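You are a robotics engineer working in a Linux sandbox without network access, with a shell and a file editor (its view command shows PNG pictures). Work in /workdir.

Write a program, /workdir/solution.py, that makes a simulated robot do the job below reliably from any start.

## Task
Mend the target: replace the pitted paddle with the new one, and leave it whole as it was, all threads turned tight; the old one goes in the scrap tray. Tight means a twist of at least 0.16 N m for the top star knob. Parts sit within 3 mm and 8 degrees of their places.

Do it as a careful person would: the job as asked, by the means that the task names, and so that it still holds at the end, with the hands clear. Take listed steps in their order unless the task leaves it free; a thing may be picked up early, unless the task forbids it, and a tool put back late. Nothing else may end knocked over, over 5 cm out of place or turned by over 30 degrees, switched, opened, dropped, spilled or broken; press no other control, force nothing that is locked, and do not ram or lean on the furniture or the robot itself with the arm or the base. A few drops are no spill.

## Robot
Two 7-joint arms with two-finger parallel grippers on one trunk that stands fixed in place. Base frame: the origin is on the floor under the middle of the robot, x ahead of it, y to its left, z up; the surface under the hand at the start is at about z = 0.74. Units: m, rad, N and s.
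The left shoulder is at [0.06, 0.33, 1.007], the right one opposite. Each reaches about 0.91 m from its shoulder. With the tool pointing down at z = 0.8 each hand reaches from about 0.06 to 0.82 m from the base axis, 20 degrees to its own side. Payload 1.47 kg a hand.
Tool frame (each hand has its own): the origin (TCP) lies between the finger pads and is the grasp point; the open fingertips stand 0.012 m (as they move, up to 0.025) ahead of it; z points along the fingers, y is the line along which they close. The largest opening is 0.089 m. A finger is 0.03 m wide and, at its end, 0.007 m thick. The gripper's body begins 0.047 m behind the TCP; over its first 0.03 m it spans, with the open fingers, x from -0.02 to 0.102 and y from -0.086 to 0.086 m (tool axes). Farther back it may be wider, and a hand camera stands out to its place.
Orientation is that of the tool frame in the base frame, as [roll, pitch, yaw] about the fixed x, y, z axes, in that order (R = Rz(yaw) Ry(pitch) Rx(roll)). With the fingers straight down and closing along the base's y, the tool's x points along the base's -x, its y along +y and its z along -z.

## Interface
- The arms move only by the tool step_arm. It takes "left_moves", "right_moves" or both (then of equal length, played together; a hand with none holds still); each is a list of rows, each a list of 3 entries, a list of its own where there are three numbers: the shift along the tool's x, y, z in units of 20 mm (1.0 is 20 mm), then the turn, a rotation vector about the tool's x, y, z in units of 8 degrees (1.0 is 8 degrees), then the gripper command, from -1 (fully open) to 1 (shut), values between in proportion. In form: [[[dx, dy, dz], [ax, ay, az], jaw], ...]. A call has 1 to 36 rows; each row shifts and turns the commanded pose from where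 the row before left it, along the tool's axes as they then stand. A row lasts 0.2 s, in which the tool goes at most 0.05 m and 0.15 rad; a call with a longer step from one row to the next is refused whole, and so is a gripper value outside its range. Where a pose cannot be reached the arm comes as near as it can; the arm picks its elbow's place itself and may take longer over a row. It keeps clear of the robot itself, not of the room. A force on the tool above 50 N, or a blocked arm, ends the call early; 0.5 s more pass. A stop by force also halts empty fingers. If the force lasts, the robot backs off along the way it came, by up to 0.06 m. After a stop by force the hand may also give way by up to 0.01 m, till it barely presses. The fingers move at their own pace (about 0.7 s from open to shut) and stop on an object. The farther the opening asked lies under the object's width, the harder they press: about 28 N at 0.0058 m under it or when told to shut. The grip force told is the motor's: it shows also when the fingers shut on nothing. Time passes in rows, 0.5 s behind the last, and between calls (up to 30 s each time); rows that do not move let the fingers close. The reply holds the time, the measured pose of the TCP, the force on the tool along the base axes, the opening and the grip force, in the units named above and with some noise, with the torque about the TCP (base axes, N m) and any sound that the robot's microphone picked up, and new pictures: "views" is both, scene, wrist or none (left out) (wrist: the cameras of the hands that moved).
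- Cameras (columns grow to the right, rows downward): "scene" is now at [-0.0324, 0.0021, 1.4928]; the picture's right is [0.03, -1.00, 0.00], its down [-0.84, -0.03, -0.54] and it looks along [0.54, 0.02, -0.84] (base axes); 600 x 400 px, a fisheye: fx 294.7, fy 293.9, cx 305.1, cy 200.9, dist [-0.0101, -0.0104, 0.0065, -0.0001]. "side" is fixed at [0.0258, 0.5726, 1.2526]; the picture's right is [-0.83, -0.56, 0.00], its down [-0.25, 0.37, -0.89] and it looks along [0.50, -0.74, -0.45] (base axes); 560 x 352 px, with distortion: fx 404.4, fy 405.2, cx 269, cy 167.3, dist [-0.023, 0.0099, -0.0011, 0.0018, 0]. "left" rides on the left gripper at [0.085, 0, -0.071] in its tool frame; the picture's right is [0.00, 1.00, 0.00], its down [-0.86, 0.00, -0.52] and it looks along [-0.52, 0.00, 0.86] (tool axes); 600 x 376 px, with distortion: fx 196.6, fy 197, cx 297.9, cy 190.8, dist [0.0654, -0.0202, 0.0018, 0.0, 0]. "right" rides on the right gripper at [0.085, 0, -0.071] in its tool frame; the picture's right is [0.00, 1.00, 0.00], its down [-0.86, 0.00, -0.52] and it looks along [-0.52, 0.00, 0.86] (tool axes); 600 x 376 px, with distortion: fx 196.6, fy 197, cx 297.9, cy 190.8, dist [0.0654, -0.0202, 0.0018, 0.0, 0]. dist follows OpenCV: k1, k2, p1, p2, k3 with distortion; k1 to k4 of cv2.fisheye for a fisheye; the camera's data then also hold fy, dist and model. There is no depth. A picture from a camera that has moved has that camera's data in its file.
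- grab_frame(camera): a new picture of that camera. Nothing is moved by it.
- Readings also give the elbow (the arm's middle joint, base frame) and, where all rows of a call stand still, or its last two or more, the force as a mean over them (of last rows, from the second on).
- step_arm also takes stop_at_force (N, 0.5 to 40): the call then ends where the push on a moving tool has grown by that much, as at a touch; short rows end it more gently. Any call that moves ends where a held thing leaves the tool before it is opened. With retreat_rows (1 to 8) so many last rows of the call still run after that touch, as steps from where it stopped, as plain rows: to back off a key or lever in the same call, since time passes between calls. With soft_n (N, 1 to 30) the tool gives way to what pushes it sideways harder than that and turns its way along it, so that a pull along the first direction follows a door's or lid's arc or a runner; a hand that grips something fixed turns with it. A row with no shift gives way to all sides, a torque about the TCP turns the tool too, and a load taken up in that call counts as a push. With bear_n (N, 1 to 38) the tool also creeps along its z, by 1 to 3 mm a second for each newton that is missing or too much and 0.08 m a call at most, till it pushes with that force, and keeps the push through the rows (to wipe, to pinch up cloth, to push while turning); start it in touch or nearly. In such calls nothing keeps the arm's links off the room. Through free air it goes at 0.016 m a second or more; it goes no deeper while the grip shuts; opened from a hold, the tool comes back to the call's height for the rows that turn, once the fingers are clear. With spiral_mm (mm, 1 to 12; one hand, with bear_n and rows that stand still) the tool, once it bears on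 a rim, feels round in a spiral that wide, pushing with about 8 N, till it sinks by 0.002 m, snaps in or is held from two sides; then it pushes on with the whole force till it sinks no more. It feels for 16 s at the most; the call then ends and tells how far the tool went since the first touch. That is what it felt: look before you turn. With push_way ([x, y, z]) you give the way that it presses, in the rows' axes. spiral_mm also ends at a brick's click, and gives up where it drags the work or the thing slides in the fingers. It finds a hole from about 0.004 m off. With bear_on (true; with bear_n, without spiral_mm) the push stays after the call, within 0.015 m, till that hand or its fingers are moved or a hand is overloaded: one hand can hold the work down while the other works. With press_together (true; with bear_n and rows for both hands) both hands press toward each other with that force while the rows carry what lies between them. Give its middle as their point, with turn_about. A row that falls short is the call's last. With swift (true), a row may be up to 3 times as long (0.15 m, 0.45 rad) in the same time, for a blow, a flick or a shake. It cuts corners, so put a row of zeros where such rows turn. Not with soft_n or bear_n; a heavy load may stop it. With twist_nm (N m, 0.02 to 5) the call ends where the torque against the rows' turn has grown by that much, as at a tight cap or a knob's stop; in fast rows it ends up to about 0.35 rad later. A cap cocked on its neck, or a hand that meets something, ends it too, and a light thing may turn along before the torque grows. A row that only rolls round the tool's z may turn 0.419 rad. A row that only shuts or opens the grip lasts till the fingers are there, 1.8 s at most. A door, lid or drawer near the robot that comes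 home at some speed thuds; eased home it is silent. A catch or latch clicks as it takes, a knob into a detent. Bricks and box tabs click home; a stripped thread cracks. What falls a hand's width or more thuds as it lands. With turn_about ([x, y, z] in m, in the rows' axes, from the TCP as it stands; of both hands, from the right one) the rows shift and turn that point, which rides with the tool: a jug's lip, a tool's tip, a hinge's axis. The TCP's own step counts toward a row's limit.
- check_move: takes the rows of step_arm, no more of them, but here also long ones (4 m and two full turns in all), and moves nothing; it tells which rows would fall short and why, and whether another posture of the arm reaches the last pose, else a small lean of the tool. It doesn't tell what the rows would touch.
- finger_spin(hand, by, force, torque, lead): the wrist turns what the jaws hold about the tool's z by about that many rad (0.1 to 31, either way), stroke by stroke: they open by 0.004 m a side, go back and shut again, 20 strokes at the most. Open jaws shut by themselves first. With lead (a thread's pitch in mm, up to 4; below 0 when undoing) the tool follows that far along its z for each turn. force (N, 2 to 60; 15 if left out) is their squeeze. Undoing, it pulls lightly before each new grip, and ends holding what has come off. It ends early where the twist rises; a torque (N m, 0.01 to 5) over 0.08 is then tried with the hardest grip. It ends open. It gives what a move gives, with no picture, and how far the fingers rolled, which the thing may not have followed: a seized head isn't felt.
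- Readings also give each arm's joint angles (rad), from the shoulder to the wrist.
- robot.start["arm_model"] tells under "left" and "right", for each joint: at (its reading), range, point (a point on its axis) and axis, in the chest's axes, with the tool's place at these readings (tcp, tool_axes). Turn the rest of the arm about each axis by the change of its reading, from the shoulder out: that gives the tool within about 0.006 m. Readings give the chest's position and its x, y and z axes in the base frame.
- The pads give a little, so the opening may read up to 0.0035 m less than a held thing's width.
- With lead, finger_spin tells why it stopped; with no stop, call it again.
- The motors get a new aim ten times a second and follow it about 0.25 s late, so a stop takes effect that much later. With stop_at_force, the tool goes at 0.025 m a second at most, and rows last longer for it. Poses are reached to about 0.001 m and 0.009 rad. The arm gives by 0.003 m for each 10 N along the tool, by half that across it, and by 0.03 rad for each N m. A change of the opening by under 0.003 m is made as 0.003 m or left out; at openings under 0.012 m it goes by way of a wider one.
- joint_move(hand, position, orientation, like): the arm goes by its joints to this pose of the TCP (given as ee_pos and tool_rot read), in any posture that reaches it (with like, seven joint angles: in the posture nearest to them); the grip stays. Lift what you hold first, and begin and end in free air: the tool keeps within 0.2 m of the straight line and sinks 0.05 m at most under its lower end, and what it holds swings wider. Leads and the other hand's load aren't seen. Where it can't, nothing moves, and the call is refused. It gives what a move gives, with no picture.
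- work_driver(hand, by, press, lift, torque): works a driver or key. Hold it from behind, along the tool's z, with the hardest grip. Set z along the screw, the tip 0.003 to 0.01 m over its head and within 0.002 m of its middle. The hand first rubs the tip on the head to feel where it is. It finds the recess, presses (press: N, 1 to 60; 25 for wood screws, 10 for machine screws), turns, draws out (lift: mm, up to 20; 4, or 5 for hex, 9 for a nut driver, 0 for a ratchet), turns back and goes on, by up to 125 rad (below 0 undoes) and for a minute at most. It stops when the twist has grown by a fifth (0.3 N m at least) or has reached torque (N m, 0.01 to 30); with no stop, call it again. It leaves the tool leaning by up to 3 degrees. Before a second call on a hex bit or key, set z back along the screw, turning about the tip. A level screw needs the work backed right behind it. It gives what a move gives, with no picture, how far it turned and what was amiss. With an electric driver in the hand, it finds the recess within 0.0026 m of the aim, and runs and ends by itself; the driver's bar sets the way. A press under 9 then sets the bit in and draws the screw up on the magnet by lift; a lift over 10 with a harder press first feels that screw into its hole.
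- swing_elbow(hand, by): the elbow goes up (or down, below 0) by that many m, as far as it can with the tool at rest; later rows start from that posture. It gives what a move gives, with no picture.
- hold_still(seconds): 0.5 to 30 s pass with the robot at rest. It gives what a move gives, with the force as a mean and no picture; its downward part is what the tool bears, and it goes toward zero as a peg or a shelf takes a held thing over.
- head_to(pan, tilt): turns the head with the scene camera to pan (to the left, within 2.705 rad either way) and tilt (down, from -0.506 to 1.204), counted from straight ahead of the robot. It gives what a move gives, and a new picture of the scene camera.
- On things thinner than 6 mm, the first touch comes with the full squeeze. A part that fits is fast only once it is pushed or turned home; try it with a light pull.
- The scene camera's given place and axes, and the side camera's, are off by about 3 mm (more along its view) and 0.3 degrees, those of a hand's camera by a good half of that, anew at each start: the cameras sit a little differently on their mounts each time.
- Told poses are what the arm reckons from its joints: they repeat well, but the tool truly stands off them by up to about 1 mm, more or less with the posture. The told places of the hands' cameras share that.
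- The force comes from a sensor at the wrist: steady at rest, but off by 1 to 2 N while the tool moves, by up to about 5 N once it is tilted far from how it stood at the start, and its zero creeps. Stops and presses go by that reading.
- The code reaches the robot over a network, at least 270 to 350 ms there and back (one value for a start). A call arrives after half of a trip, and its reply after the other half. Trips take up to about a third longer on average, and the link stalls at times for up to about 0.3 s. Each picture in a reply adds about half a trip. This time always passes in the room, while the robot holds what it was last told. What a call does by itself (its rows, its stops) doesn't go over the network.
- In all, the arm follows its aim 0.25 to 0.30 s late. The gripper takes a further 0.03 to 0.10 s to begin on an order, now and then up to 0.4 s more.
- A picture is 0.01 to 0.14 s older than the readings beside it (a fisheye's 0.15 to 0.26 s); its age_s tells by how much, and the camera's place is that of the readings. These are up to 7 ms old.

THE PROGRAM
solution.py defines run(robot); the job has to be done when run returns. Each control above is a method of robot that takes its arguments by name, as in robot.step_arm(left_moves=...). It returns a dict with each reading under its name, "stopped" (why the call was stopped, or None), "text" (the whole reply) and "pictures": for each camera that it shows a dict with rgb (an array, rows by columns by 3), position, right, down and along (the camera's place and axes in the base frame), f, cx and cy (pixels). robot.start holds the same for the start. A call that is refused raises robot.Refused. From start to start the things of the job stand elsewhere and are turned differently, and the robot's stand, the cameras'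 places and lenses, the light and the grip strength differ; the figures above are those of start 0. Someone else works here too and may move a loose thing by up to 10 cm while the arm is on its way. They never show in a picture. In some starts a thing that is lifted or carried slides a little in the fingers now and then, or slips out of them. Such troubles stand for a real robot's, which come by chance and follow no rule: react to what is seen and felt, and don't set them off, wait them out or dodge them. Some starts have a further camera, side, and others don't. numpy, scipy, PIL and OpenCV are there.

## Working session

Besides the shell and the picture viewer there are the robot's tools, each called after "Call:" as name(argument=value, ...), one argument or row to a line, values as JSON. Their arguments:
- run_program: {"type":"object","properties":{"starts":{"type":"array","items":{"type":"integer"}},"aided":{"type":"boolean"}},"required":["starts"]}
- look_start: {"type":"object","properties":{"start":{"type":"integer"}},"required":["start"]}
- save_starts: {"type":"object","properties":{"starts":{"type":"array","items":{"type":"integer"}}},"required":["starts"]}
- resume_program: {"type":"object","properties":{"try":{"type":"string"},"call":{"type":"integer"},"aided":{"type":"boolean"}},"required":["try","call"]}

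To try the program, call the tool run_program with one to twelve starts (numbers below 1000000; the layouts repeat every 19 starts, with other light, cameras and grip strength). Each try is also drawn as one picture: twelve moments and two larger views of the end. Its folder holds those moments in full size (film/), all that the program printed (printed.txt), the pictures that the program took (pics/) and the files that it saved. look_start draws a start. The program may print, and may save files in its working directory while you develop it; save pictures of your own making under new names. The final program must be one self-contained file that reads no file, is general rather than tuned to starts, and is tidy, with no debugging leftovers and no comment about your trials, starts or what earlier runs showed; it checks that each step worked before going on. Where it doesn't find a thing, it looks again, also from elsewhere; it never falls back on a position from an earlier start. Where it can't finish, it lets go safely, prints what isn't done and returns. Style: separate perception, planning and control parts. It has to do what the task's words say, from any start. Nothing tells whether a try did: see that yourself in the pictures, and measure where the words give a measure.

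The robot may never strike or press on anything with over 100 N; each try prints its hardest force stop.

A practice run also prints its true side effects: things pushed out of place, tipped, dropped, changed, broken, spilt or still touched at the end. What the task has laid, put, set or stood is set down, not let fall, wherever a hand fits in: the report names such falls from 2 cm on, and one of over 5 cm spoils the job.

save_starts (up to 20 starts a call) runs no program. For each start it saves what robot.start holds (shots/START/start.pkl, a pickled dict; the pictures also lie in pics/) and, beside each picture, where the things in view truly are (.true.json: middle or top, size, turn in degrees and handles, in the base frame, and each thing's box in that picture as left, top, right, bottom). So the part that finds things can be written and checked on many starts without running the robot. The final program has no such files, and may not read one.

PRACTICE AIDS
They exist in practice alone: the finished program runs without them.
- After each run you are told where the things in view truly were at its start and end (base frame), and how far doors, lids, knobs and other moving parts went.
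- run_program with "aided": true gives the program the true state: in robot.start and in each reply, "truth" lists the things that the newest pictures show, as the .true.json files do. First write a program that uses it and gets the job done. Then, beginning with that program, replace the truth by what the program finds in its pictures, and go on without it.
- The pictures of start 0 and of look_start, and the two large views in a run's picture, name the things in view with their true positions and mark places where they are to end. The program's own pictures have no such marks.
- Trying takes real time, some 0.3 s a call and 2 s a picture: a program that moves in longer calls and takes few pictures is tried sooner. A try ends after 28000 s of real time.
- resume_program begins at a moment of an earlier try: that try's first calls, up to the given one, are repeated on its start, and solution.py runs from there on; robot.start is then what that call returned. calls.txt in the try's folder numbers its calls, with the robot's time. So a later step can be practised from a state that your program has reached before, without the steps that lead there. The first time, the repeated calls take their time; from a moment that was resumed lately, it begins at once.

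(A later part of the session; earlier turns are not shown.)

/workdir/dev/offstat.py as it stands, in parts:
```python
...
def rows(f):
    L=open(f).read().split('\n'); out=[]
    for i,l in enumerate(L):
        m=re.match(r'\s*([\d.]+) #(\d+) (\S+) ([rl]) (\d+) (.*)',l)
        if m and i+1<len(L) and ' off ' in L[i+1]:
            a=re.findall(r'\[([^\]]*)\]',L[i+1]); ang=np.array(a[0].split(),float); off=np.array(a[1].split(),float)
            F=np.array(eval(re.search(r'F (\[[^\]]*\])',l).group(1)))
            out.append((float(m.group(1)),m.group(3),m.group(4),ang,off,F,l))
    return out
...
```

```bash
cd /workdir; sed -i "s/' off ' in L\[i+1\]/'  off [' in L[i+1]/" dev/offstat.py; python3 dev/offstat.py
```

```text
028_start68 seeks 4 maxF 5.7 z drop 21.0 regrip off 0.7 travel off max 1.8 med 0.6
029_start58 seeks 5 maxF 3.7 z drop 17.9 regrip off 1.4 travel off max 2.2 med 0.7
030_start66 seeks 2 maxF 3.4 z drop 16.0 regrip off 0.5 travel off max 1.7 med 0.7
031_start61 seeks 2 maxF 6.3 z drop 16.9 regrip off 0.5 travel off max 3.0 med 0.6
031_start77 seeks 3 maxF 6.7 z drop 11.0 regrip off 0.8 travel off max 2.0 med 0.6
031_start78 seeks 2 maxF 3.6 z drop 15.5 regrip off 1.1 travel off max 1.8 med 0.6
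031_start80 seeks 3 maxF 6.4 z drop 14.8 regrip off 0.6 travel off max 3.5 med 0.7
031_start81 seeks 1 maxF 3.8 z drop 16.1 regrip off 0.5 travel off max 2.8 med 0.7
031_start83 seeks 3 maxF 5.4 z drop 16.0 regrip off 0.6 travel off max 2.7 med 0.7
031_start84 seeks 5 maxF 4.4 z drop 19.6 regrip off 0.9 travel off max 2.8 med 0.6
031_start86 seeks 2 maxF 3.6 z drop 17.1 regrip off 0.8 travel off max 3.5 med 0.7
031_start87 seeks 2 maxF 2.8 z drop 22.2 regrip off 0.8 travel off max 3.6 med 0.6
031_start89 seeks 2 maxF 3.6 z drop 9.8 regrip off 0.8 travel off max 1.6 med 0.6
031_start90 seeks 6 maxF 3.6 z drop 16.6 regrip off 1.5 travel off max 2.3 med 0.5
031_start93 seeks 1 maxF 2.8 z drop 16.4 regrip off 0.4 travel off max 1.5 med 0.6
032_start110 seeks 2 maxF 2.7 z drop 14.6 regrip off 1.5 travel off max 2.8 med 0.6
032_start111 seeks 2 maxF 2.3 z drop 14.8 regrip off 0.9 travel off max 2.6 med 0.6
032_start112 seeks 1 maxF 3.2 z drop 12.7 regrip off 0.8 travel off max 1.7 med 0.5
032_start113 seeks 4 maxF 4.1 z drop 11.7 regrip off 0.5 travel off max 3.5 med 0.6
032_start114 seeks 5 maxF 5.5 z drop 15.9 regrip off 1.0 travel off max 2.0 med 0.6
032_start115 seeks 3 maxF 7.2 z drop 12.7 regrip off 1.0 travel off max 1.5 med 0.6
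032_start116 seeks 1 maxF 5.8 z drop 20.9 regrip off 0.6 travel off max 1.8 med 0.6
032_start117 seeks 2 maxF 5.8 z drop 17.1 regrip off 0.3 travel off max 2.4 med 0.6
032_start118 seeks 1 maxF 3.0 z drop 11.3 regrip off 0.5 travel off max 2.2 med 0.6
032_start120 seeks 1 maxF 3.8 z drop 12.4 regrip off 1.5 travel off max 2.8 med 0.6
032_start123 seeks 0 maxF 3.1 z drop 15.8 regrip off 0.6 travel off max 1.6 med 0.7
032_start126 seeks 2 maxF 3.9 z drop 16.3 regrip off 0.5 travel off max 2.9 med 0.6
035_start210 seeks 5 maxF 4.8 z drop 15.7 regrip off 0.3 travel off max 1.7 med 0.6
035_start214 seeks 2 maxF 5.3 z drop 17.6 regrip off 1.2 travel off max 1.7 med 0.7
035_start216 seeks 3 maxF 2.7 z drop 14.6 regrip off 0.4 travel off max 2.0 med 0.5
035_start223 seeks 1 maxF 3.2 z drop 15.3 regrip off 0.8 travel off max 1.7 med 0.6
040_start12 seeks 2 maxF 6.6 z drop 20.2 regrip off 3.2 travel off max 3.4 med 0.8
040_start14 seeks 3 maxF 3.9 z drop 14.4 regrip off 1.1 travel off max 3.6 med 0.6
040_start5 seeks 2 maxF 3.0 z drop 21.2 regrip off 0.7 travel off max 2.2 med 0.8
040_start7 seeks 3 maxF 4.4 z drop 16.4 regrip off 1.6 travel off max 2.0 med 0.5
041_start12 seeks 3 maxF 8.2 z drop 27.6 regrip off 3.5 travel off max 2.8 med 0.8
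041_start4 seeks 4 maxF 4.4 z drop 12.2 regrip off 0.6 travel off max 2.2 med 0.6
[  0.67082039   0.96436508   1.39463142   1.79442937   2.79234387
 155.97881266]
```

```bash
cd /workdir; awk '$1>=361 && $1<=740' runs/041_start5/trace.txt | grep -vE "  off \[" | awk '!/refine knob/ || ($5>0.72)' | grep -vE "refine (stand|yellow|pitted|block)|view_from" | cut -c1-230
```

```text
 361.0 #135 start_knob._so2.grip r 1  [ 0.6291 -0.0669  0.9358] F [-0.3, 0.4, 0.0] Tz -0.01 w 0.0506 
 361.0 LEFT ON TIP 2
 361.0 PRINT Trying to screw the knob on tight: test: left on the tip
 362.1 #136 abandon.let_go.grip r 1  [ 0.6291 -0.0669  0.9357] F [-0.4, 0.2, 0.1] Tz -0.01 w 0.0506 
 363.1 #137 recover.grip r 1  [ 0.6291 -0.0669  0.9357] F [-0.2, 0.3, 0.2] Tz -0.01 w 0.0506 
 365.9 #138 rise.<genexpr>.feel r 10 {'stop_at_force': 6} [ 0.6298 -0.0673  0.985 ] F [-0.1, 0.3, -0.2] Tz -0.01 w 0.0506 
 369.7    refine knob 2 0.74 at [0.562 0.042 0.758] err [0.4 0.4 2.1] yaw 12.7/-81 tilt 72.1/90
 369.7    refine knob 2 0.76 at [0.562 0.043 0.755] err [-0.   0.9 -0.9] yaw -151.6/-81 tilt 93.8/90
 369.7    refine knob 2 0.77 at [0.562 0.043 0.757] err [-0.3  0.8  1.1] yaw 107.2/-81 tilt 92.3/90
 369.7    grasp knob  back 0.101 cost 4.8 open 0.048 MAKESHIFT lean 0 [-0.0088  0.0032 -0.0005] yaw -88 room 0.0032
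 386.7 #143 close_on.go_above.travel r 12  [0.5626 0.0421 0.9846] F [0.2, 0.4, -0.4] Tz -0.01 w 0.0474 
 386.7    refine knob 1 0.97 at [0.561 0.043 0.757] err [-0.7  1.   1.4] yaw 102.4/-81 tilt 93.6/90
 386.7    grasp knob  back 0.101 cost 6.2 open 0.047 MAKESHIFT lean 0 [-0.0108  0.0012 -0.0004] yaw -78 room 0.0032
 391.2 #145 close_on.hover.move r 6  [0.563  0.0374 0.827 ] F [0.1, 0.7, 0.4] Tz 0.0 w 0.0474 
 391.2    refine knob 2 0.96 at [0.561 0.043 0.757] err [-0.5  1.   0.7] yaw 97.1/-81 tilt 95.2/90
 391.2    refine knob 2 0.84 at [0.563 0.044 0.758] err [0.8 1.9 2.4] yaw 73.5/-81 tilt 78.0/90
 391.2    refine knob 2 0.84 at [0.563 0.044 0.758] err [0.7 1.8 1.9] yaw 80.6/-81 tilt 77.5/90
 391.2    refine knob 2 0.97 at [0.562 0.044 0.759] err [-0.5  2.2  2.9] yaw 100.2/-81 tilt 92.2/90
 391.2    refine knob 2 0.85 at [0.563 0.044 0.759] err [0.7 2.2 2.6] yaw 77.0/-81 tilt 78.8/90
 391.2    refine knob 2 0.91 at [0.562 0.043 0.757] err [-0.5  1.   0.9] yaw 103.6/-81 tilt 94.3/90
 391.2    refine knob 2 0.97 at [0.561 0.044 0.759] err [-0.5  2.3  3. ] yaw 100.3/-81 tilt 92.2/90
 391.2    grasp knob clutter 1.0000 back 0.101 cost 6.0 open 0.046 MAKESHIFT lean 0 [-0.0099  0.0005 -0.0005] yaw -80 room 0.0035
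 403.9 #147 close_on.hover.grip r 1  [0.5625 0.037  0.8261] F [0.0, 0.3, -0.1] Tz 0.0 w 0.0474 
 405.2 #148 close_on.hover.move r 1  [0.5623 0.0384 0.806 ] F [-0.2, 0.2, 0.0] Tz 0.0 w 0.0474 
 407.6 #149 close_on.reach_for.feel r 8 {'stop_at_force': 4} [0.5626 0.0386 0.7666] F [-0.1, 0.2, 0.2] Tz 0.01 w 0.0474 
 409.1 #150 close_on.reach_for.grip r 1  [0.5624 0.0386 0.7667] F [-0.2, 0.2, 0.1] Tz 0.0 w 0.0282 
 410.9 #151 rise.<genexpr>.feel r 5 {'stop_at_force': 5} [0.562  0.0384 0.7866] F [-0.1, 0.2, -0.2] Tz -0.01 w 0.0282 
 413.1 #152 lift.go_above.travel r 7  [0.5618 0.0383 0.9852] F [-0.1, 0.1, -0.3] Tz 0.0 w 0.0282 
 414.8 #153 park.go_above.travel r 4  [ 0.4918 -0.0781  0.9848] F [0.1, 0.0, -0.4] Tz 0.01 w 0.0282 
 414.8    grip_on knob belief 0.96 change [-1.   0.6  1.9 -0.3  2.1 -0.3] share 1.00 at [ 0.491 -0.074  0.975] err [-0.9  0.8  0.5] yaw 90.0/-90 tilt 91.8/90
 416.9 #155 set_down.go_above.travel r 1  [ 0.4918 -0.0768  0.9851] F [0.4, 0.2, -0.2] Tz -0.01 w 0.0282 
 418.9 #156 set_down.lower.move r 5  [ 0.4914 -0.0769  0.8217] F [0.0, 0.2, -0.2] Tz 0.01 w 0.0282 
 421.7 #157 set_down.lower.feel r 10 {'stop_at_force': 3} [ 0.4915 -0.0762  0.7749] F [0.0, 0.2, -0.1] Tz 0.01 w 0.0282 
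 423.8 #158 set_down.lower.feel r 11 {'stop_at_force': 2} [ 0.4917 -0.0761  0.7673] F [0.1, 0.3, 0.3] Tz 0.01 w 0.0282 STOP 6 (right hand): force the row's lin
 425.1 #159 leave.let_go.grip r 1  [ 0.4916 -0.0762  0.7673] F [-0.2, 0.2, 0.2] Tz 0.0 w 0.0461 
 426.5 #160 lower.leave.move r 3  [ 0.4913 -0.0753  0.8176] F [-0.2, 0.2, 0.0] Tz 0.01 w 0.0461 
 426.5    refine knob 1 0.99 at [ 0.491 -0.071  0.759] err [-0.9  2.2  2.7] yaw 89.8/-90 tilt 92.1/90
 429.4 #162 leave.go_above.travel r 6  [ 0.4911 -0.0753  0.985 ] F [-0.2, 0.2, -0.2] Tz 0.01 w 0.0461 
 429.4 PRINT Trying to screw the knob on tight: the knob lay awkwardly and has to be picked up anew
 434.9    refine knob 2 0.87 at [ 0.492 -0.074  0.757] err [ 0.  -0.6  1. ] yaw 55.7/-90 tilt 56.5/90
 434.9    refine knob 2 0.75 at [ 0.495 -0.075  0.756] err [ 3.  -1.9 -0.3] yaw 110.6/-90 tilt 64.1/90
 434.9    refine knob 2 0.75 at [ 0.494 -0.075  0.756] err [ 2.4 -1.9 -0.1] yaw 54.3/-90 tilt 88.4/90
 434.9    refine knob 2 0.86 at [ 0.492 -0.074  0.758] err [-0.1 -0.7  1.6] yaw 55.3/-90 tilt 56.8/90
 434.9    refine knob 2 0.82 at [ 0.492 -0.073  0.758] err [-0.4 -0.5  1.6] yaw 23.1/-90 tilt 53.3/90
 434.9    refine knob 2 0.77 at [ 0.495 -0.075  0.756] err [ 2.7 -1.9 -0.4] yaw 106.4/-90 tilt 65.1/90
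 434.9    refine knob 2 0.76 at [ 0.495 -0.075  0.756] err [ 2.6 -1.9 -0.1] yaw -170.8/-90 tilt 66.3/90
 434.9    refine knob 2 0.74 at [ 0.495 -0.072  0.757] err [2.5 1.4 0.9] yaw -86.2/-90 tilt 69.3/90
 434.9    refine knob 2 0.84 at [ 0.492 -0.073  0.758] err [-0.2 -0.1  2.4] yaw -1.6/-90 tilt 58.7/90
 434.9    refine knob 2 0.99 at [ 0.491 -0.073  0.756] err [-0.5 -0.2  0.4] yaw 92.1/-90 tilt 92.7/90
 434.9    refine knob 2 0.99 at [ 0.491 -0.073  0.756] err [-0.5 -0.2  0.4] yaw 92.5/-90 tilt 92.4/90
 434.9    refine knob 2 0.79 at [ 0.494 -0.075  0.755] err [ 2.3 -1.7 -0.5] yaw -157.4/-90 tilt 88.9/90
 434.9    refine knob 2 0.75 at [ 0.494 -0.075  0.755] err [ 2.2 -1.7 -0.5] yaw -151.8/-90 tilt 90.0/90
 434.9    refine knob 2 0.76 at [ 0.494 -0.072  0.758] err [1.5 1.4 1.7] yaw -11.2/-90 tilt 96.8/90
 434.9    refine knob 2 0.76 at [ 0.494 -0.072  0.757] err [1.8 1.4 1.1] yaw -7.0/-90 tilt 96.7/90
 434.9    refine knob 2 0.99 at [ 0.491 -0.073  0.756] err [-0.5 -0.2  0.4] yaw 91.6/-90 tilt 92.7/90
 434.9    grasp knob  back 0.145 cost 6.5 open 0.052 [-0.0073  0.0067 -0.0005] yaw -181 room 0.0036
 452.7 #167 close_on.go_above.travel r 24  [ 0.4917 -0.0739  0.9847] F [-0.3, 0.2, 0.1] Tz 0.01 w 0.0518 
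 452.7    refine knob 1 0.96 at [ 0.492 -0.073  0.757] err [-0.1 -0.1  0.9] yaw 88.6/-90 tilt 89.5/90
 452.7    grasp knob  back 0.145 cost 6.0 open 0.052 [-0.0069  0.0063  0.0001] yaw -181 room 0.0036
 455.7 #169 close_on.hover.move r 6  [ 0.4922 -0.0736  0.8259] F [-0.4, -0.2, 0.2] Tz 0.0 w 0.0518 
 455.7    refine knob 2 0.99 at [ 0.492 -0.073  0.757] err [-0.3 -0.3  0.6] yaw 87.5/-90 tilt 88.5/90
 455.7    refine knob 2 0.74 at [ 0.49  -0.073  0.755] err [-1.8 -0.  -1.3] yaw 157.3/-90 tilt 161.8/90
 455.7    refine knob 2 0.99 at [ 0.492 -0.073  0.756] err [-0.5 -0.3  0.3] yaw 86.4/-90 tilt 87.2/90
 455.7    refine knob 2 0.73 at [ 0.495 -0.075  0.758] err [ 2.9 -1.6  2.4] yaw 156.8/-90 tilt 65.4/90
 455.7    refine knob 2 0.80 at [ 0.491 -0.073  0.756] err [-1.5 -0.   0.1] yaw -34.7/-90 tilt 76.3/90
 455.7    refine knob 2 0.99 at [ 0.492 -0.073  0.757] err [-0.3 -0.3  0.6] yaw -85.1/-90 tilt 88.5/90
 455.7    refine knob 2 0.99 at [ 0.492 -0.073  0.757] err [-0.4 -0.3  0.6] yaw 87.9/-90 tilt 88.6/90
 455.7    refine knob 2 0.74 at [ 0.496 -0.076  0.759] err [ 3.5 -2.7  2.7] yaw -151.0/-90 tilt 93.3/90
 455.7    refine knob 2 0.99 at [ 0.492 -0.073  0.757] err [-0.4 -0.3  0.6] yaw -85.0/-90 tilt 88.3/90
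 455.7    refine knob 2 0.99 at [ 0.492 -0.073  0.757] err [-0.4 -0.3  0.5] yaw 87.1/-90 tilt 88.2/90
 455.7    grasp knob clutter 1.0000 back 0.145 cost 6.0 open 0.052 [-0.0069  0.0068  0.0003] yaw -181 room 0.0036
 466.0 #171 close_on.hover.move r 1  [ 0.4923 -0.0733  0.8064] F [0.0, 0.3, 0.3] Tz 0.01 w 0.0518 
 468.5 #172 close_on.reach_for.feel r 8 {'stop_at_force': 4} [ 0.4911 -0.0734  0.7665] F [0.0, 0.0, 0.1] Tz 0.01 w 0.0518 
 469.7 #173 close_on.reach_for.grip r 1  [ 0.4913 -0.073   0.766 ] F [0.1, 0.1, 0.2] Tz 0.0 w 0.0323 
 471.6 #174 rise.<genexpr>.feel r 5 {'stop_at_force': 5} [ 0.4906 -0.0734  0.7861] F [0.0, 0.3, -0.4] Tz 0.0 w 0.0323 
 473.8 #175 lift.go_above.travel r 7  [ 0.4909 -0.0736  0.9848] F [0.0, 0.1, -0.3] Tz 0.0 w 0.0323 
 476.7 #176 park.go_above.travel r 10  [ 0.4855 -0.044   0.9852] F [-0.4, 0.9, 0.9] Tz -0.08 w 0.0323 
 476.7    grip_on knob belief 0.95 change [ 1.8  0.7  0.1  0.1 -1.9  0.5] share 0.98 at [ 0.491 -0.048  0.979] err [-0.7  0.2  0.4] yaw 21.8/-109 tilt 39.9/40
 478.8 #178 set_down.go_above.travel r 1  [ 0.4849 -0.0434  0.985 ] F [-0.4, 0.9, 0.8] Tz -0.08 w 0.0323 
 480.8 #179 set_down.lower.move r 5  [ 0.4852 -0.0437  0.8201] F [-0.6, 1.0, 1.0] Tz -0.09 w 0.0323 
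 483.6 #180 set_down.lower.feel r 10 {'stop_at_force': 3} [ 0.4853 -0.0431  0.7734] F [-0.5, 1.1, 1.1] Tz -0.09 w 0.0323 
 485.5 #181 set_down.lower.feel r 10 {'stop_at_force': 2} [ 0.485  -0.0431  0.7672] F [-0.5, 1.2, 1.6] Tz -0.09 w 0.0323 STOP 5 (right hand): force the row's lin
 486.7 #182 leave.let_go.grip r 1  [ 0.4849 -0.0432  0.7671] F [-0.5, 1.2, 1.4] Tz -0.1 w 0.0512 
 488.2 #183 lower.leave.move r 3  [ 0.4507 -0.0242  0.7977] F [-0.3, 0.8, 0.9] Tz -0.09 w 0.0512 
 491.2 #185 leave.go_above.travel r 7  [ 0.4501 -0.0236  0.9854] F [-0.4, 0.9, 1.0] Tz -0.08 w 0.0512 
 491.2 PRINT Trying to screw the knob on tight: the knob lay awkwardly and has to be picked up anew
 501.9    refine knob 2 0.74 at [ 0.504 -0.058  0.755] err [-0.5 -1.6 -1.3] yaw 51.8/-127 tilt 5.3/90
 501.9    refine knob 2 0.75 at [ 0.504 -0.056  0.76 ] err [-0.9 -0.2  3.8] yaw 0.5/-127 tilt 47.7/90
 501.9    refine knob 2 0.80 at [ 0.508 -0.057  0.757] err [ 2.7 -0.7  0.6] yaw -60.6/-127 tilt 90.3/90
 501.9    refine knob 2 0.81 at [ 0.506 -0.059  0.755] err [ 1.1 -2.9 -0.6] yaw 164.2/-127 tilt 82.9/90
 501.9    refine knob 2 0.74 at [ 0.509 -0.056  0.755] err [ 3.5 -0.4 -0.6] yaw -79.2/-127 tilt 82.7/90
 501.9    refine knob 2 0.74 at [ 0.504 -0.056  0.76 ] err [-0.9 -0.3  3.5] yaw 1.1/-127 tilt 47.1/90
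 501.9    refine knob 2 0.74 at [ 0.505 -0.057  0.757] err [ 0.4 -0.9  1.3] yaw -38.1/-127 tilt 49.6/90
 501.9    refine knob 2 0.99 at [ 0.505 -0.056  0.757] err [-0.4 -0.1  1.2] yaw -144.4/-127 tilt 93.5/90
 501.9    refine knob 2 0.81 at [ 0.506 -0.059  0.755] err [ 1.3 -3.  -0.7] yaw 165.1/-127 tilt 82.7/90
 501.9    refine knob 2 0.77 at [ 0.508 -0.057  0.756] err [ 2.7 -0.6  0.1] yaw -65.0/-127 tilt 92.8/90
 501.9    refine knob 2 0.80 at [ 0.508 -0.057  0.757] err [ 2.7 -0.6  0.6] yaw -61.7/-127 tilt 90.1/90
 501.9    refine knob 2 0.75 at [ 0.506 -0.057  0.758] err [ 1.2 -0.9  2.1] yaw -34.2/-127 tilt 99.8/90
 501.9    refine knob 2 0.93 at [ 0.506 -0.057  0.756] err [ 0.8 -0.9  0.4] yaw 44.6/-127 tilt 84.0/90
 501.9    refine knob 2 0.99 at [ 0.505 -0.056  0.757] err [-0.2 -0.1  0.6] yaw 57.1/-127 tilt 93.1/90
 501.9    grasp knob  back 0.135 cost 6.6 open 0.052 [-0.0089 -0.0014 -0.0006] yaw -213 room 0.0036
 521.4 #190 close_on.go_above.travel r 28  [ 0.505  -0.058   0.9854] F [-0.2, 0.1, -0.2] Tz 0.01 w 0.0512 
 521.4    refine knob 1 0.98 at [ 0.506 -0.057  0.758] err [ 0.7 -0.6  1.9] yaw 54.9/-127 tilt 90.2/90
 521.4    grasp knob  back 0.135 cost 6.0 open 0.052 [-0.0071  0.0044 -0.    ] yaw -215 room 0.0036
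 524.2 #192 close_on.hover.move r 6  [ 0.5058 -0.0572  0.8258] F [0.3, 0.0, -0.2] Tz 0.0 w 0.0512 
 524.2    refine knob 2 0.99 at [ 0.505 -0.056  0.757] err [ 0.3 -0.4  0.6] yaw 51.2/-127 tilt 88.6/90
 524.2    refine knob 2 0.73 at [ 0.507 -0.059  0.759] err [ 2.1 -3.4  2.5] yaw 120.6/-127 tilt 65.4/90
 524.2    refine knob 2 0.99 at [ 0.505 -0.056  0.756] err [ 0.1 -0.2  0.3] yaw -111.6/-127 tilt 86.0/90
 524.2    refine knob 2 0.99 at [ 0.505 -0.056  0.756] err [ 0.1 -0.3  0.3] yaw 49.8/-127 tilt 86.7/90
 524.2    refine knob 2 0.97 at [ 0.506 -0.056  0.757] err [ 0.5 -0.4  0.9] yaw 53.1/-127 tilt 88.6/90
 524.2    refine knob 2 0.99 at [ 0.505 -0.056  0.757] err [ 0.3 -0.4  0.6] yaw -121.6/-127 tilt 88.5/90
 524.2    refine knob 2 1.00 at [ 0.505 -0.056  0.757] err [ 0.3 -0.4  0.6] yaw 51.4/-127 tilt 88.6/90
 524.2    refine knob 2 0.99 at [ 0.505 -0.056  0.757] err [ 0.3 -0.4  0.5] yaw 51.3/-127 tilt 88.6/90
 524.2    grasp knob clutter 1.0000 back 0.135 cost 6.0 open 0.052 [-0.0069  0.0068  0.0002] yaw -217 room 0.0036
 537.0 #194 close_on.hover.move r 1  [ 0.506  -0.0568  0.807 ] F [0.1, -0.2, -0.2] Tz 0.01 w 0.0512 
 539.7 #195 close_on.reach_for.feel r 9 {'stop_at_force': 4} [ 0.5049 -0.0563  0.7668] F [0.2, 0.1, 0.0] Tz 0.01 w 0.0512 
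 541.6 #196 close_on.reach_for.grip r 1  [ 0.5049 -0.0564  0.7669] F [0.2, 0.1, -0.2] Tz 0.01 w 0.0323 
 543.5 #197 rise.<genexpr>.feel r 5 {'stop_at_force': 5} [ 0.5046 -0.0563  0.7867] F [0.0, -0.1, -0.8] Tz 0.01 w 0.0323 
 545.8 #198 lift.go_above.travel r 7  [ 0.5042 -0.0565  0.9856] F [0.1, 0.1, -0.5] Tz 0.0 w 0.0323 
 548.1 #199 park.go_above.travel r 7  [ 0.486  -0.0449  0.9853] F [-0.4, 1.0, 0.1] Tz -0.09 w 0.0323 
 548.1    grip_on knob belief 0.94 change [ 1.6  0.6  1.   0.  -1.8  0.7] share 0.98 at [ 0.492 -0.048  0.979] err [-0.9 -0.3 -0.1] yaw 22.2/-109 tilt 40.4/40
 550.1 #201 set_down.go_above.travel r 1  [ 0.4842 -0.0429  0.9852] F [-0.1, 1.0, 0.4] Tz -0.12 w 0.0323 
 552.0 #202 set_down.lower.move r 5  [ 0.4842 -0.0426  0.8218] F [-0.5, 1.0, 0.7] Tz -0.08 w 0.0323 
 554.8 #203 set_down.lower.feel r 10 {'stop_at_force': 3} [ 0.4845 -0.0431  0.775 ] F [0.0, 1.1, 0.9] Tz -0.12 w 0.0323 
 556.9 #204 set_down.lower.feel r 10 {'stop_at_force': 2} [ 0.4843 -0.0426  0.7675] F [-0.5, 1.3, 1.6] Tz -0.09 w 0.0323 STOP 6 (right hand): force the row's lin
 558.3 #205 leave.let_go.grip r 1  [ 0.4844 -0.0428  0.7675] F [-0.2, 1.1, 1.0] Tz -0.11 w 0.0512 
 559.8 #206 lower.leave.move r 3  [ 0.4501 -0.0244  0.7983] F [-0.4, 0.8, 0.9] Tz -0.07 w 0.0512 
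 559.8 PRINT Trying to screw the knob on tight: the knob is not where it was
 561.6 #208 recover.grip r 1  [ 0.4502 -0.0233  0.7981] F [-0.1, 1.2, 1.0] Tz -0.13 w 0.0512 
 569.7 #209 rise.<genexpr>.feel r 36 {'stop_at_force': 6} [ 0.4499 -0.0237  0.9744] F [-0.3, 1.2, 0.7] Tz -0.12 w 0.0512 
 570.9 #210 rise.<genexpr>.feel r 2 {'stop_at_force': 6} [ 0.4498 -0.0234  0.9849] F [-0.2, 1.1, 0.7] Tz -0.12 w 0.0512 
 577.8 #211 recover.unwind.feel r 30 {'stop_at_force': 6} [ 0.4177 -0.1075  1.0997] F [-0.1, 1.1, 0.7] Tz -0.12 w 0.0512 
 583.8 #212 recover.unwind.reposture r 0  [ 0.32   -0.36    1.1008] F [0.3, 0.1, -0.5] Tz 0.01 w 0.0512 
 588.5    refine knob 2 0.74 at [ 0.504 -0.057  0.755] err [-0.7  0.  -1.2] yaw 165.8/-128 tilt 11.1/90
 588.5    refine knob 2 0.74 at [ 0.504 -0.057  0.755] err [-0.7  0.  -1.2] yaw 165.8/-128 tilt 11.1/90
 588.5    refine knob 2 0.76 at [ 0.507 -0.057  0.757] err [ 2.3 -0.4  1.4] yaw -60.2/-128 tilt 91.0/90
 588.5    refine knob 2 0.79 at [ 0.506 -0.06   0.756] err [ 0.6 -2.5  0. ] yaw 153.8/-128 tilt 82.9/90
 588.5    refine knob 2 0.75 at [ 0.504 -0.058  0.755] err [-0.7 -0.7 -0.8] yaw -11.7/-128 tilt 8.1/90
 588.5    refine knob 2 0.76 at [ 0.505 -0.06   0.759] err [ 0.  -3.1  2.9] yaw 147.3/-128 tilt 63.7/90
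 588.5    refine knob 2 0.73 at [ 0.505 -0.058  0.758] err [ 0.3 -1.   1.7] yaw -16.2/-128 tilt 51.3/90
 588.5    refine knob 2 0.80 at [ 0.506 -0.06   0.755] err [ 1.3 -2.8 -0.5] yaw 164.3/-128 tilt 82.6/90
 588.5    refine knob 2 0.75 at [ 0.508 -0.058  0.756] err [ 2.8 -0.6  0.5] yaw -60.8/-128 tilt 92.8/90
 588.5    refine knob 2 0.76 at [ 0.507 -0.057  0.757] err [ 2.3 -0.3  1.4] yaw -61.8/-128 tilt 90.3/90
 588.5    refine knob 2 0.90 at [ 0.506 -0.058  0.757] err [ 0.7 -0.6  1. ] yaw 40.9/-128 tilt 82.0/90
 588.5    refine knob 2 0.98 at [ 0.505 -0.057  0.757] err [-0.2  0.2  0.6] yaw 56.9/-128 tilt 93.6/90
 588.5    grasp knob  back 0.135 cost 6.6 open 0.052 [-0.0067  0.0068 -0.0006] yaw -217 room 0.0036
 608.0 #217 close_on.go_above.travel r 29  [ 0.5055 -0.0567  0.9859] F [0.0, 0.0, -0.3] Tz 0.0 w 0.0512 
 608.0    refine knob 1 0.99 at [ 0.505 -0.058  0.757] err [ 0.3 -0.7  0.9] yaw 52.0/-128 tilt 90.0/90
 608.0    grasp knob  back 0.135 cost 6.0 open 0.052 [-0.0066  0.0066 -0.    ] yaw -218 room 0.0036
 611.1 #219 close_on.hover.move r 6  [ 0.5057 -0.0581  0.826 ] F [0.3, -0.2, -0.3] Tz 0.01 w 0.0512 
 611.1    refine knob 2 1.00 at [ 0.505 -0.057  0.756] err [ 0.2 -0.5  0.1] yaw 50.7/-128 tilt 88.7/90
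 611.1    refine knob 2 0.73 at [ 0.507 -0.06   0.758] err [ 1.7 -3.4  1.7] yaw 118.3/-128 tilt 64.9/90
 611.1    refine knob 2 0.99 at [ 0.505 -0.057  0.756] err [-0.  -0.3 -0. ] yaw -110.6/-128 tilt 85.7/90
 611.1    refine knob 2 0.99 at [ 0.505 -0.057  0.756] err [ 0.  -0.4 -0.2] yaw 49.5/-128 tilt 87.2/90
 611.1    refine knob 2 0.82 at [ 0.504 -0.057  0.755] err [-0.5 -0.  -0.8] yaw 51.9/-128 tilt 84.4/90
 611.1    refine knob 2 1.00 at [ 0.505 -0.057  0.756] err [ 0.  -0.4 -0.2] yaw -117.3/-128 tilt 87.8/90
 611.1    refine knob 2 1.00 at [ 0.505 -0.057  0.756] err [ 0.2 -0.5  0.1] yaw 50.8/-128 tilt 88.7/90
 611.1    refine knob 2 0.99 at [ 0.505 -0.057  0.756] err [ 0.1 -0.4 -0.1] yaw -121.4/-128 tilt 88.3/90
 611.1    grasp knob clutter 1.0000 back 0.135 cost 6.0 open 0.052 [-0.01   -0.0024  0.0003] yaw -218 room 0.0036
 622.7 #221 close_on.hover.move r 1  [ 0.5059 -0.0578  0.8065] F [0.2, 0.0, -0.2] Tz 0.0 w 0.0512 
 625.2 #222 close_on.reach_for.feel r 8 {'stop_at_force': 4} [ 0.5045 -0.0568  0.7661] F [0.4, 0.2, -0.2] Tz 0.0 w 0.0512 
 626.6 #223 close_on.reach_for.grip r 1  [ 0.5044 -0.0568  0.7662] F [0.5, 0.1, -0.1] Tz 0.01 w 0.0323 
 628.5 #224 rise.<genexpr>.feel r 5 {'stop_at_force': 5} [ 0.5043 -0.0573  0.7865] F [0.1, -0.2, -0.7] Tz 0.0 w 0.0323 
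 630.7 #225 lift.go_above.travel r 7  [ 0.5049 -0.0575  0.9855] F [0.4, 0.0, -0.6] Tz 0.0 w 0.0323 
 633.5 #226 park.go_above.travel r 8  [ 0.4856 -0.0442  0.9855] F [-0.3, 1.0, 0.8] Tz -0.09 w 0.0323 
 633.5    grip_on knob belief 0.95 change [ 2.2  0.6 -0.3 -0.1 -2.1  1.1] share 0.99 at [ 0.492 -0.048  0.98 ] err [-1.3 -0.4  0.1] yaw -47.1/-109 tilt 40.3/40
 635.6 #228 set_down.go_above.travel r 1  [ 0.4845 -0.0431  0.9853] F [-0.1, 1.1, 0.6] Tz -0.12 w 0.0323 
 637.5 #229 set_down.lower.move r 5  [ 0.4846 -0.0434  0.8203] F [0.0, 1.0, 0.7] Tz -0.12 w 0.0323 
 640.3 #230 set_down.lower.feel r 10 {'stop_at_force': 3} [ 0.4845 -0.0425  0.773 ] F [-0.3, 1.1, 0.8] Tz -0.09 w 0.0323 
 642.2 #231 set_down.lower.feel r 10 {'stop_at_force': 2} [ 0.4845 -0.0429  0.7673] F [-0.3, 0.8, 1.4] Tz -0.09 w 0.0323 STOP 5 (right hand): force the row's lin
 643.4 #232 leave.let_go.grip r 1  [ 0.4845 -0.0428  0.7673] F [0.0, 1.0, 0.9] Tz -0.12 w 0.0512 
 644.9 #233 lower.leave.move r 3  [ 0.4503 -0.0233  0.7984] F [-0.1, 1.1, 0.6] Tz -0.12 w 0.0512 
 644.9 PRINT Trying to screw the knob on tight: the knob is not where it was
 646.8 #235 recover.grip r 1  [ 0.4504 -0.0232  0.7981] F [-0.1, 1.0, 0.7] Tz -0.12 w 0.0512 
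 654.8 #236 rise.<genexpr>.feel r 36 {'stop_at_force': 6} [ 0.4503 -0.0233  0.9758] F [-0.2, 1.3, 0.8] Tz -0.13 w 0.0512 
 656.1 #237 rise.<genexpr>.feel r 2 {'stop_at_force': 6} [ 0.4503 -0.0231  0.9852] F [-0.3, 1.0, 0.9] Tz -0.1 w 0.0512 
 662.9 #238 recover.unwind.feel r 30 {'stop_at_force': 6} [ 0.4183 -0.1077  1.1   ] F [-0.1, 1.2, 0.8] Tz -0.14 w 0.0512 
 668.5 #239 recover.unwind.reposture r 0  [ 0.32   -0.3596  1.1008] F [0.5, 0.2, 0.1] Tz 0.0 w 0.0512 
 673.3    refine knob 2 0.74 at [ 0.514 -0.044  0.754] err [-1.4 -1.2 -1.6] yaw 55.8/-120 tilt 4.9/90
 673.3    refine knob 2 0.75 at [ 0.515 -0.046  0.758] err [-0.4 -3.4  2.4] yaw 151.6/-120 tilt 61.8/90
 673.3    refine knob 2 0.80 at [ 0.517 -0.043  0.756] err [ 2.1 -0.2  0.3] yaw -53.5/-120 tilt 91.1/90
 673.3    refine knob 2 0.80 at [ 0.515 -0.045  0.755] err [ 0.3 -2.3 -0.9] yaw 160.7/-120 tilt 82.8/90
 673.3    refine knob 2 0.74 at [ 0.514 -0.044  0.754] err [-0.8 -1.1 -2. ] yaw -5.8/-120 tilt 3.1/90
 673.3    refine knob 2 0.75 at [ 0.514 -0.046  0.759] err [-0.6 -3.2  2.6] yaw 148.9/-120 tilt 61.0/90
 673.3    refine knob 2 0.74 at [ 0.514 -0.043  0.758] err [-1.   0.   1.7] yaw -60.6/-120 tilt 47.9/90
 673.3    refine knob 2 0.99 at [ 0.514 -0.043  0.756] err [-0.9  0.3  0. ] yaw 64.5/-120 tilt 93.0/90
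 673.3    refine knob 2 0.80 at [ 0.515 -0.045  0.755] err [ 0.3 -2.3 -0.8] yaw 161.0/-120 tilt 82.9/90
 673.3    refine knob 2 0.79 at [ 0.517 -0.043  0.756] err [ 1.9 -0.2  0.4] yaw -52.2/-120 tilt 91.8/90
 673.3    refine knob 2 0.77 at [ 0.517 -0.043  0.757] err [ 2.  -0.3  0.6] yaw -50.7/-120 tilt 91.2/90
 673.3    refine knob 2 0.87 at [ 0.515 -0.044  0.758] err [-0.4 -0.7  2.3] yaw -49.3/-120 tilt 77.3/90
 673.3    refine knob 2 0.99 at [ 0.514 -0.043  0.756] err [-0.9  0.3 -0.1] yaw 64.3/-120 tilt 93.4/90
 673.3    grasp knob  back 0.143 cost 5.1 open 0.051 MAKESHIFT lean 0 [-0.0076  0.007  -0.0006] yaw -26 room 0.0035
 688.8 #244 close_on.go_above.travel r 5  [ 0.5138 -0.0436  0.9851] F [0.3, 0.2, -0.5] Tz 0.0 w 0.0512 
 688.8    refine knob 1 1.00 at [ 0.514 -0.043  0.756] err [-0.7  0.3  0.2] yaw 63.6/-120 tilt 93.7/90
 688.8    grasp knob  back 0.143 cost 5.0 open 0.052 MAKESHIFT lean 0 [-0.0074  0.0068 -0.0006] yaw -26 room 0.0036
 692.0 #246 close_on.hover.move r 6  [ 0.5139 -0.0434  0.8258] F [0.4, 0.4, -0.2] Tz 0.01 w 0.0512 
 692.0    refine knob 2 1.00 at [ 0.514 -0.043  0.756] err [-0.8  0.2  0.3] yaw 62.2/-120 tilt 92.5/90
 692.0    refine knob 2 0.75 at [ 0.512 -0.042  0.759] err [-3.   0.9  3.2] yaw -6.4/-120 tilt 16.0/90
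 692.0    refine knob 2 0.78 at [ 0.514 -0.043  0.756] err [-0.8 -0.2  0.1] yaw 47.9/-120 tilt 87.7/90
 692.0    refine knob 2 0.99 at [ 0.514 -0.043  0.756] err [-0.8  0.2  0.2] yaw -120.8/-120 tilt 90.1/90
 692.0    refine knob 2 1.00 at [ 0.514 -0.043  0.756] err [-0.9  0.2  0.3] yaw -129.8/-120 tilt 92.6/90
 692.0    refine knob 2 0.98 at [ 0.514 -0.043  0.756] err [-0.9  0.2  0.4] yaw 61.4/-120 tilt 92.4/90
 692.0    refine knob 2 0.99 at [ 0.514 -0.043  0.756] err [-0.8  0.2  0.3] yaw -128.6/-120 tilt 92.1/90
 692.0    refine knob 2 0.99 at [ 0.514 -0.043  0.756] err [-0.8  0.2  0.3] yaw -129.7/-120 tilt 92.5/90
 692.0    grasp knob clutter 1.0000 back 0.145 cost 5.1 open 0.052 MAKESHIFT lean 0 [-0.0094 -0.0032 -0.0004] yaw -25 room 0.0036
 702.7 #248 close_on.hover.move r 1  [ 0.5142 -0.0425  0.8063] F [0.4, 0.2, -0.1] Tz 0.0 w 0.0512 
 705.1 #249 close_on.reach_for.feel r 8 {'stop_at_force': 4} [ 0.5141 -0.0445  0.766 ] F [0.2, 0.3, -0.5] Tz 0.0 w 0.0512 
 706.6 #250 close_on.reach_for.grip r 1  [ 0.5142 -0.0443  0.7665] F [0.4, 0.1, 0.0] Tz 0.0 w 0.0336 
 708.4 #251 rise.<genexpr>.feel r 5 {'stop_at_force': 5} [ 0.5134 -0.0439  0.7868] F [0.5, 0.0, -0.7] Tz 0.0 w 0.0336 
 710.7 #252 lift.go_above.travel r 7  [ 0.5135 -0.0446  0.9856] F [0.5, 0.3, -0.6] Tz 0.0 w 0.0336 
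 711.9 #253 park.go_above.travel r 1  [ 0.4928 -0.073   0.9855] F [0.6, -0.1, -0.7] Tz 0.0 w 0.0336 
 711.9    grip_on knob belief 0.73 change [ 0.4  0.6  0.7  0.1 -2.4 -1.3] share 0.76 at [ 0.493 -0.072  0.975] err [-0.3  0.4 -0.3] yaw -124.1/-125 tilt 90.0/90
 715.8 #255 park.check_grip.travel r 5  [ 0.492  -0.0724  0.986 ] F [0.4, -0.1, -0.6] Tz -0.01 w 0.0336 
 715.8    grip_on knob belief 0.93 change [ 0.8  0.5  0.2  0.1 -2.1 -1.2] share 0.96 at [ 0.492 -0.072  0.976] err [ 0.  -0.1 -0.3] yaw -165.1/-165 tilt 90.2/90
 718.4 #257 park.check_grip.travel r 5  [ 0.4922 -0.0724  0.9851] F [0.4, 0.4, -0.6] Tz 0.0 w 0.0336 
 719.7 #258 set_down.go_above.travel r 1  [ 0.4931 -0.0735  0.9851] F [0.7, -0.1, -0.1] Tz 0.0 w 0.0336 
 721.7 #259 set_down.lower.move r 5  [ 0.4924 -0.0741  0.8219] F [0.5, 0.1, -0.5] Tz 0.0 w 0.0336 
 724.5 #260 set_down.lower.feel r 10 {'stop_at_force': 3} [ 0.4927 -0.0733  0.7752] F [0.6, 0.1, -0.6] Tz 0.0 w 0.0336 
 726.7 #261 set_down.lower.feel r 11 {'stop_at_force': 2} [ 0.4927 -0.0733  0.7672] F [0.6, 0.1, 0.1] Tz 0.0 w 0.0336 STOP 7 (right hand): force the row's lin
 728.1 #262 leave.let_go.grip r 1  [ 0.4927 -0.0733  0.7672] F [0.5, -0.1, -0.3] Tz 0.0 w 0.0518 
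 729.6 #263 lower.leave.move r 3  [ 0.4944 -0.0745  0.8173] F [0.4, 0.1, -0.3] Tz 0.0 w 0.0518 
 729.6    refine knob 1 0.97 at [ 0.492 -0.073  0.757] err [-0.1  0.3  0.7] yaw -131.5/-125 tilt 91.7/90
 732.3 #265 leave.go_above.travel r 6  [ 0.4939 -0.0744  0.9844] F [0.2, 0.1, -0.4] Tz 0.0 w 0.0518 
 732.3 PRINT Trying to screw the knob on tight: the knob lay awkwardly and has to be picked up anew
 736.6    refine knob 2 0.73 at [ 0.492 -0.073  0.757] err [ 0.4 -0.5  1.1] yaw -45.4/-125 tilt 51.1/90
 736.6    refine knob 2 0.77 at [ 0.493 -0.076  0.758] err [ 0.9 -2.8  1.7] yaw 148.0/-125 tilt 63.0/90
 736.6    refine knob 2 0.76 at [ 0.495 -0.073  0.757] err [ 2.6 -0.2  0.8] yaw -65.1/-125 tilt 88.0/90
 736.6    refine knob 2 0.98 at [ 0.492 -0.073  0.757] err [0.1 0.4 0.7] yaw -146.0/-125 tilt 93.7/90
 736.6    refine knob 2 0.77 at [ 0.493 -0.076  0.758] err [ 0.8 -2.8  2.3] yaw 151.5/-125 tilt 63.1/90
 736.6    refine knob 2 0.75 at [ 0.492 -0.074  0.759] err [ 0.1 -0.5  2.8] yaw -19.7/-125 tilt 52.2/90
 736.6    refine knob 2 0.74 at [ 0.493 -0.073  0.757] err [ 0.5 -0.4  1. ] yaw -37.7/-125 tilt 50.6/90
 736.6    refine knob 2 0.97 at [ 0.492 -0.073  0.757] err [0.  0.4 0.7] yaw -143.5/-125 tilt 93.4/90
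 736.6    refine knob 2 0.79 at [ 0.494 -0.076  0.755] err [ 1.6 -2.6 -0.6] yaw 167.2/-125 tilt 82.6/90
 736.6    refine knob 2 0.74 at [ 0.494 -0.073  0.757] err [ 2.5 -0.2  1.1] yaw -63.9/-125 tilt 88.4/90
 736.6    refine knob 2 0.92 at [ 0.493 -0.073  0.757] err [ 1.  -0.4  0.6] yaw 46.2/-125 tilt 83.5/90
 736.6    refine knob 2 0.98 at [ 0.492 -0.073  0.757] err [0.1 0.4 0.7] yaw -145.9/-125 tilt 93.7/90
 736.6    grasp knob  back 0.144 cost 6.6 open 0.052 [-0.0094 -0.0014 -0.0006] yaw -213 room 0.0036
```

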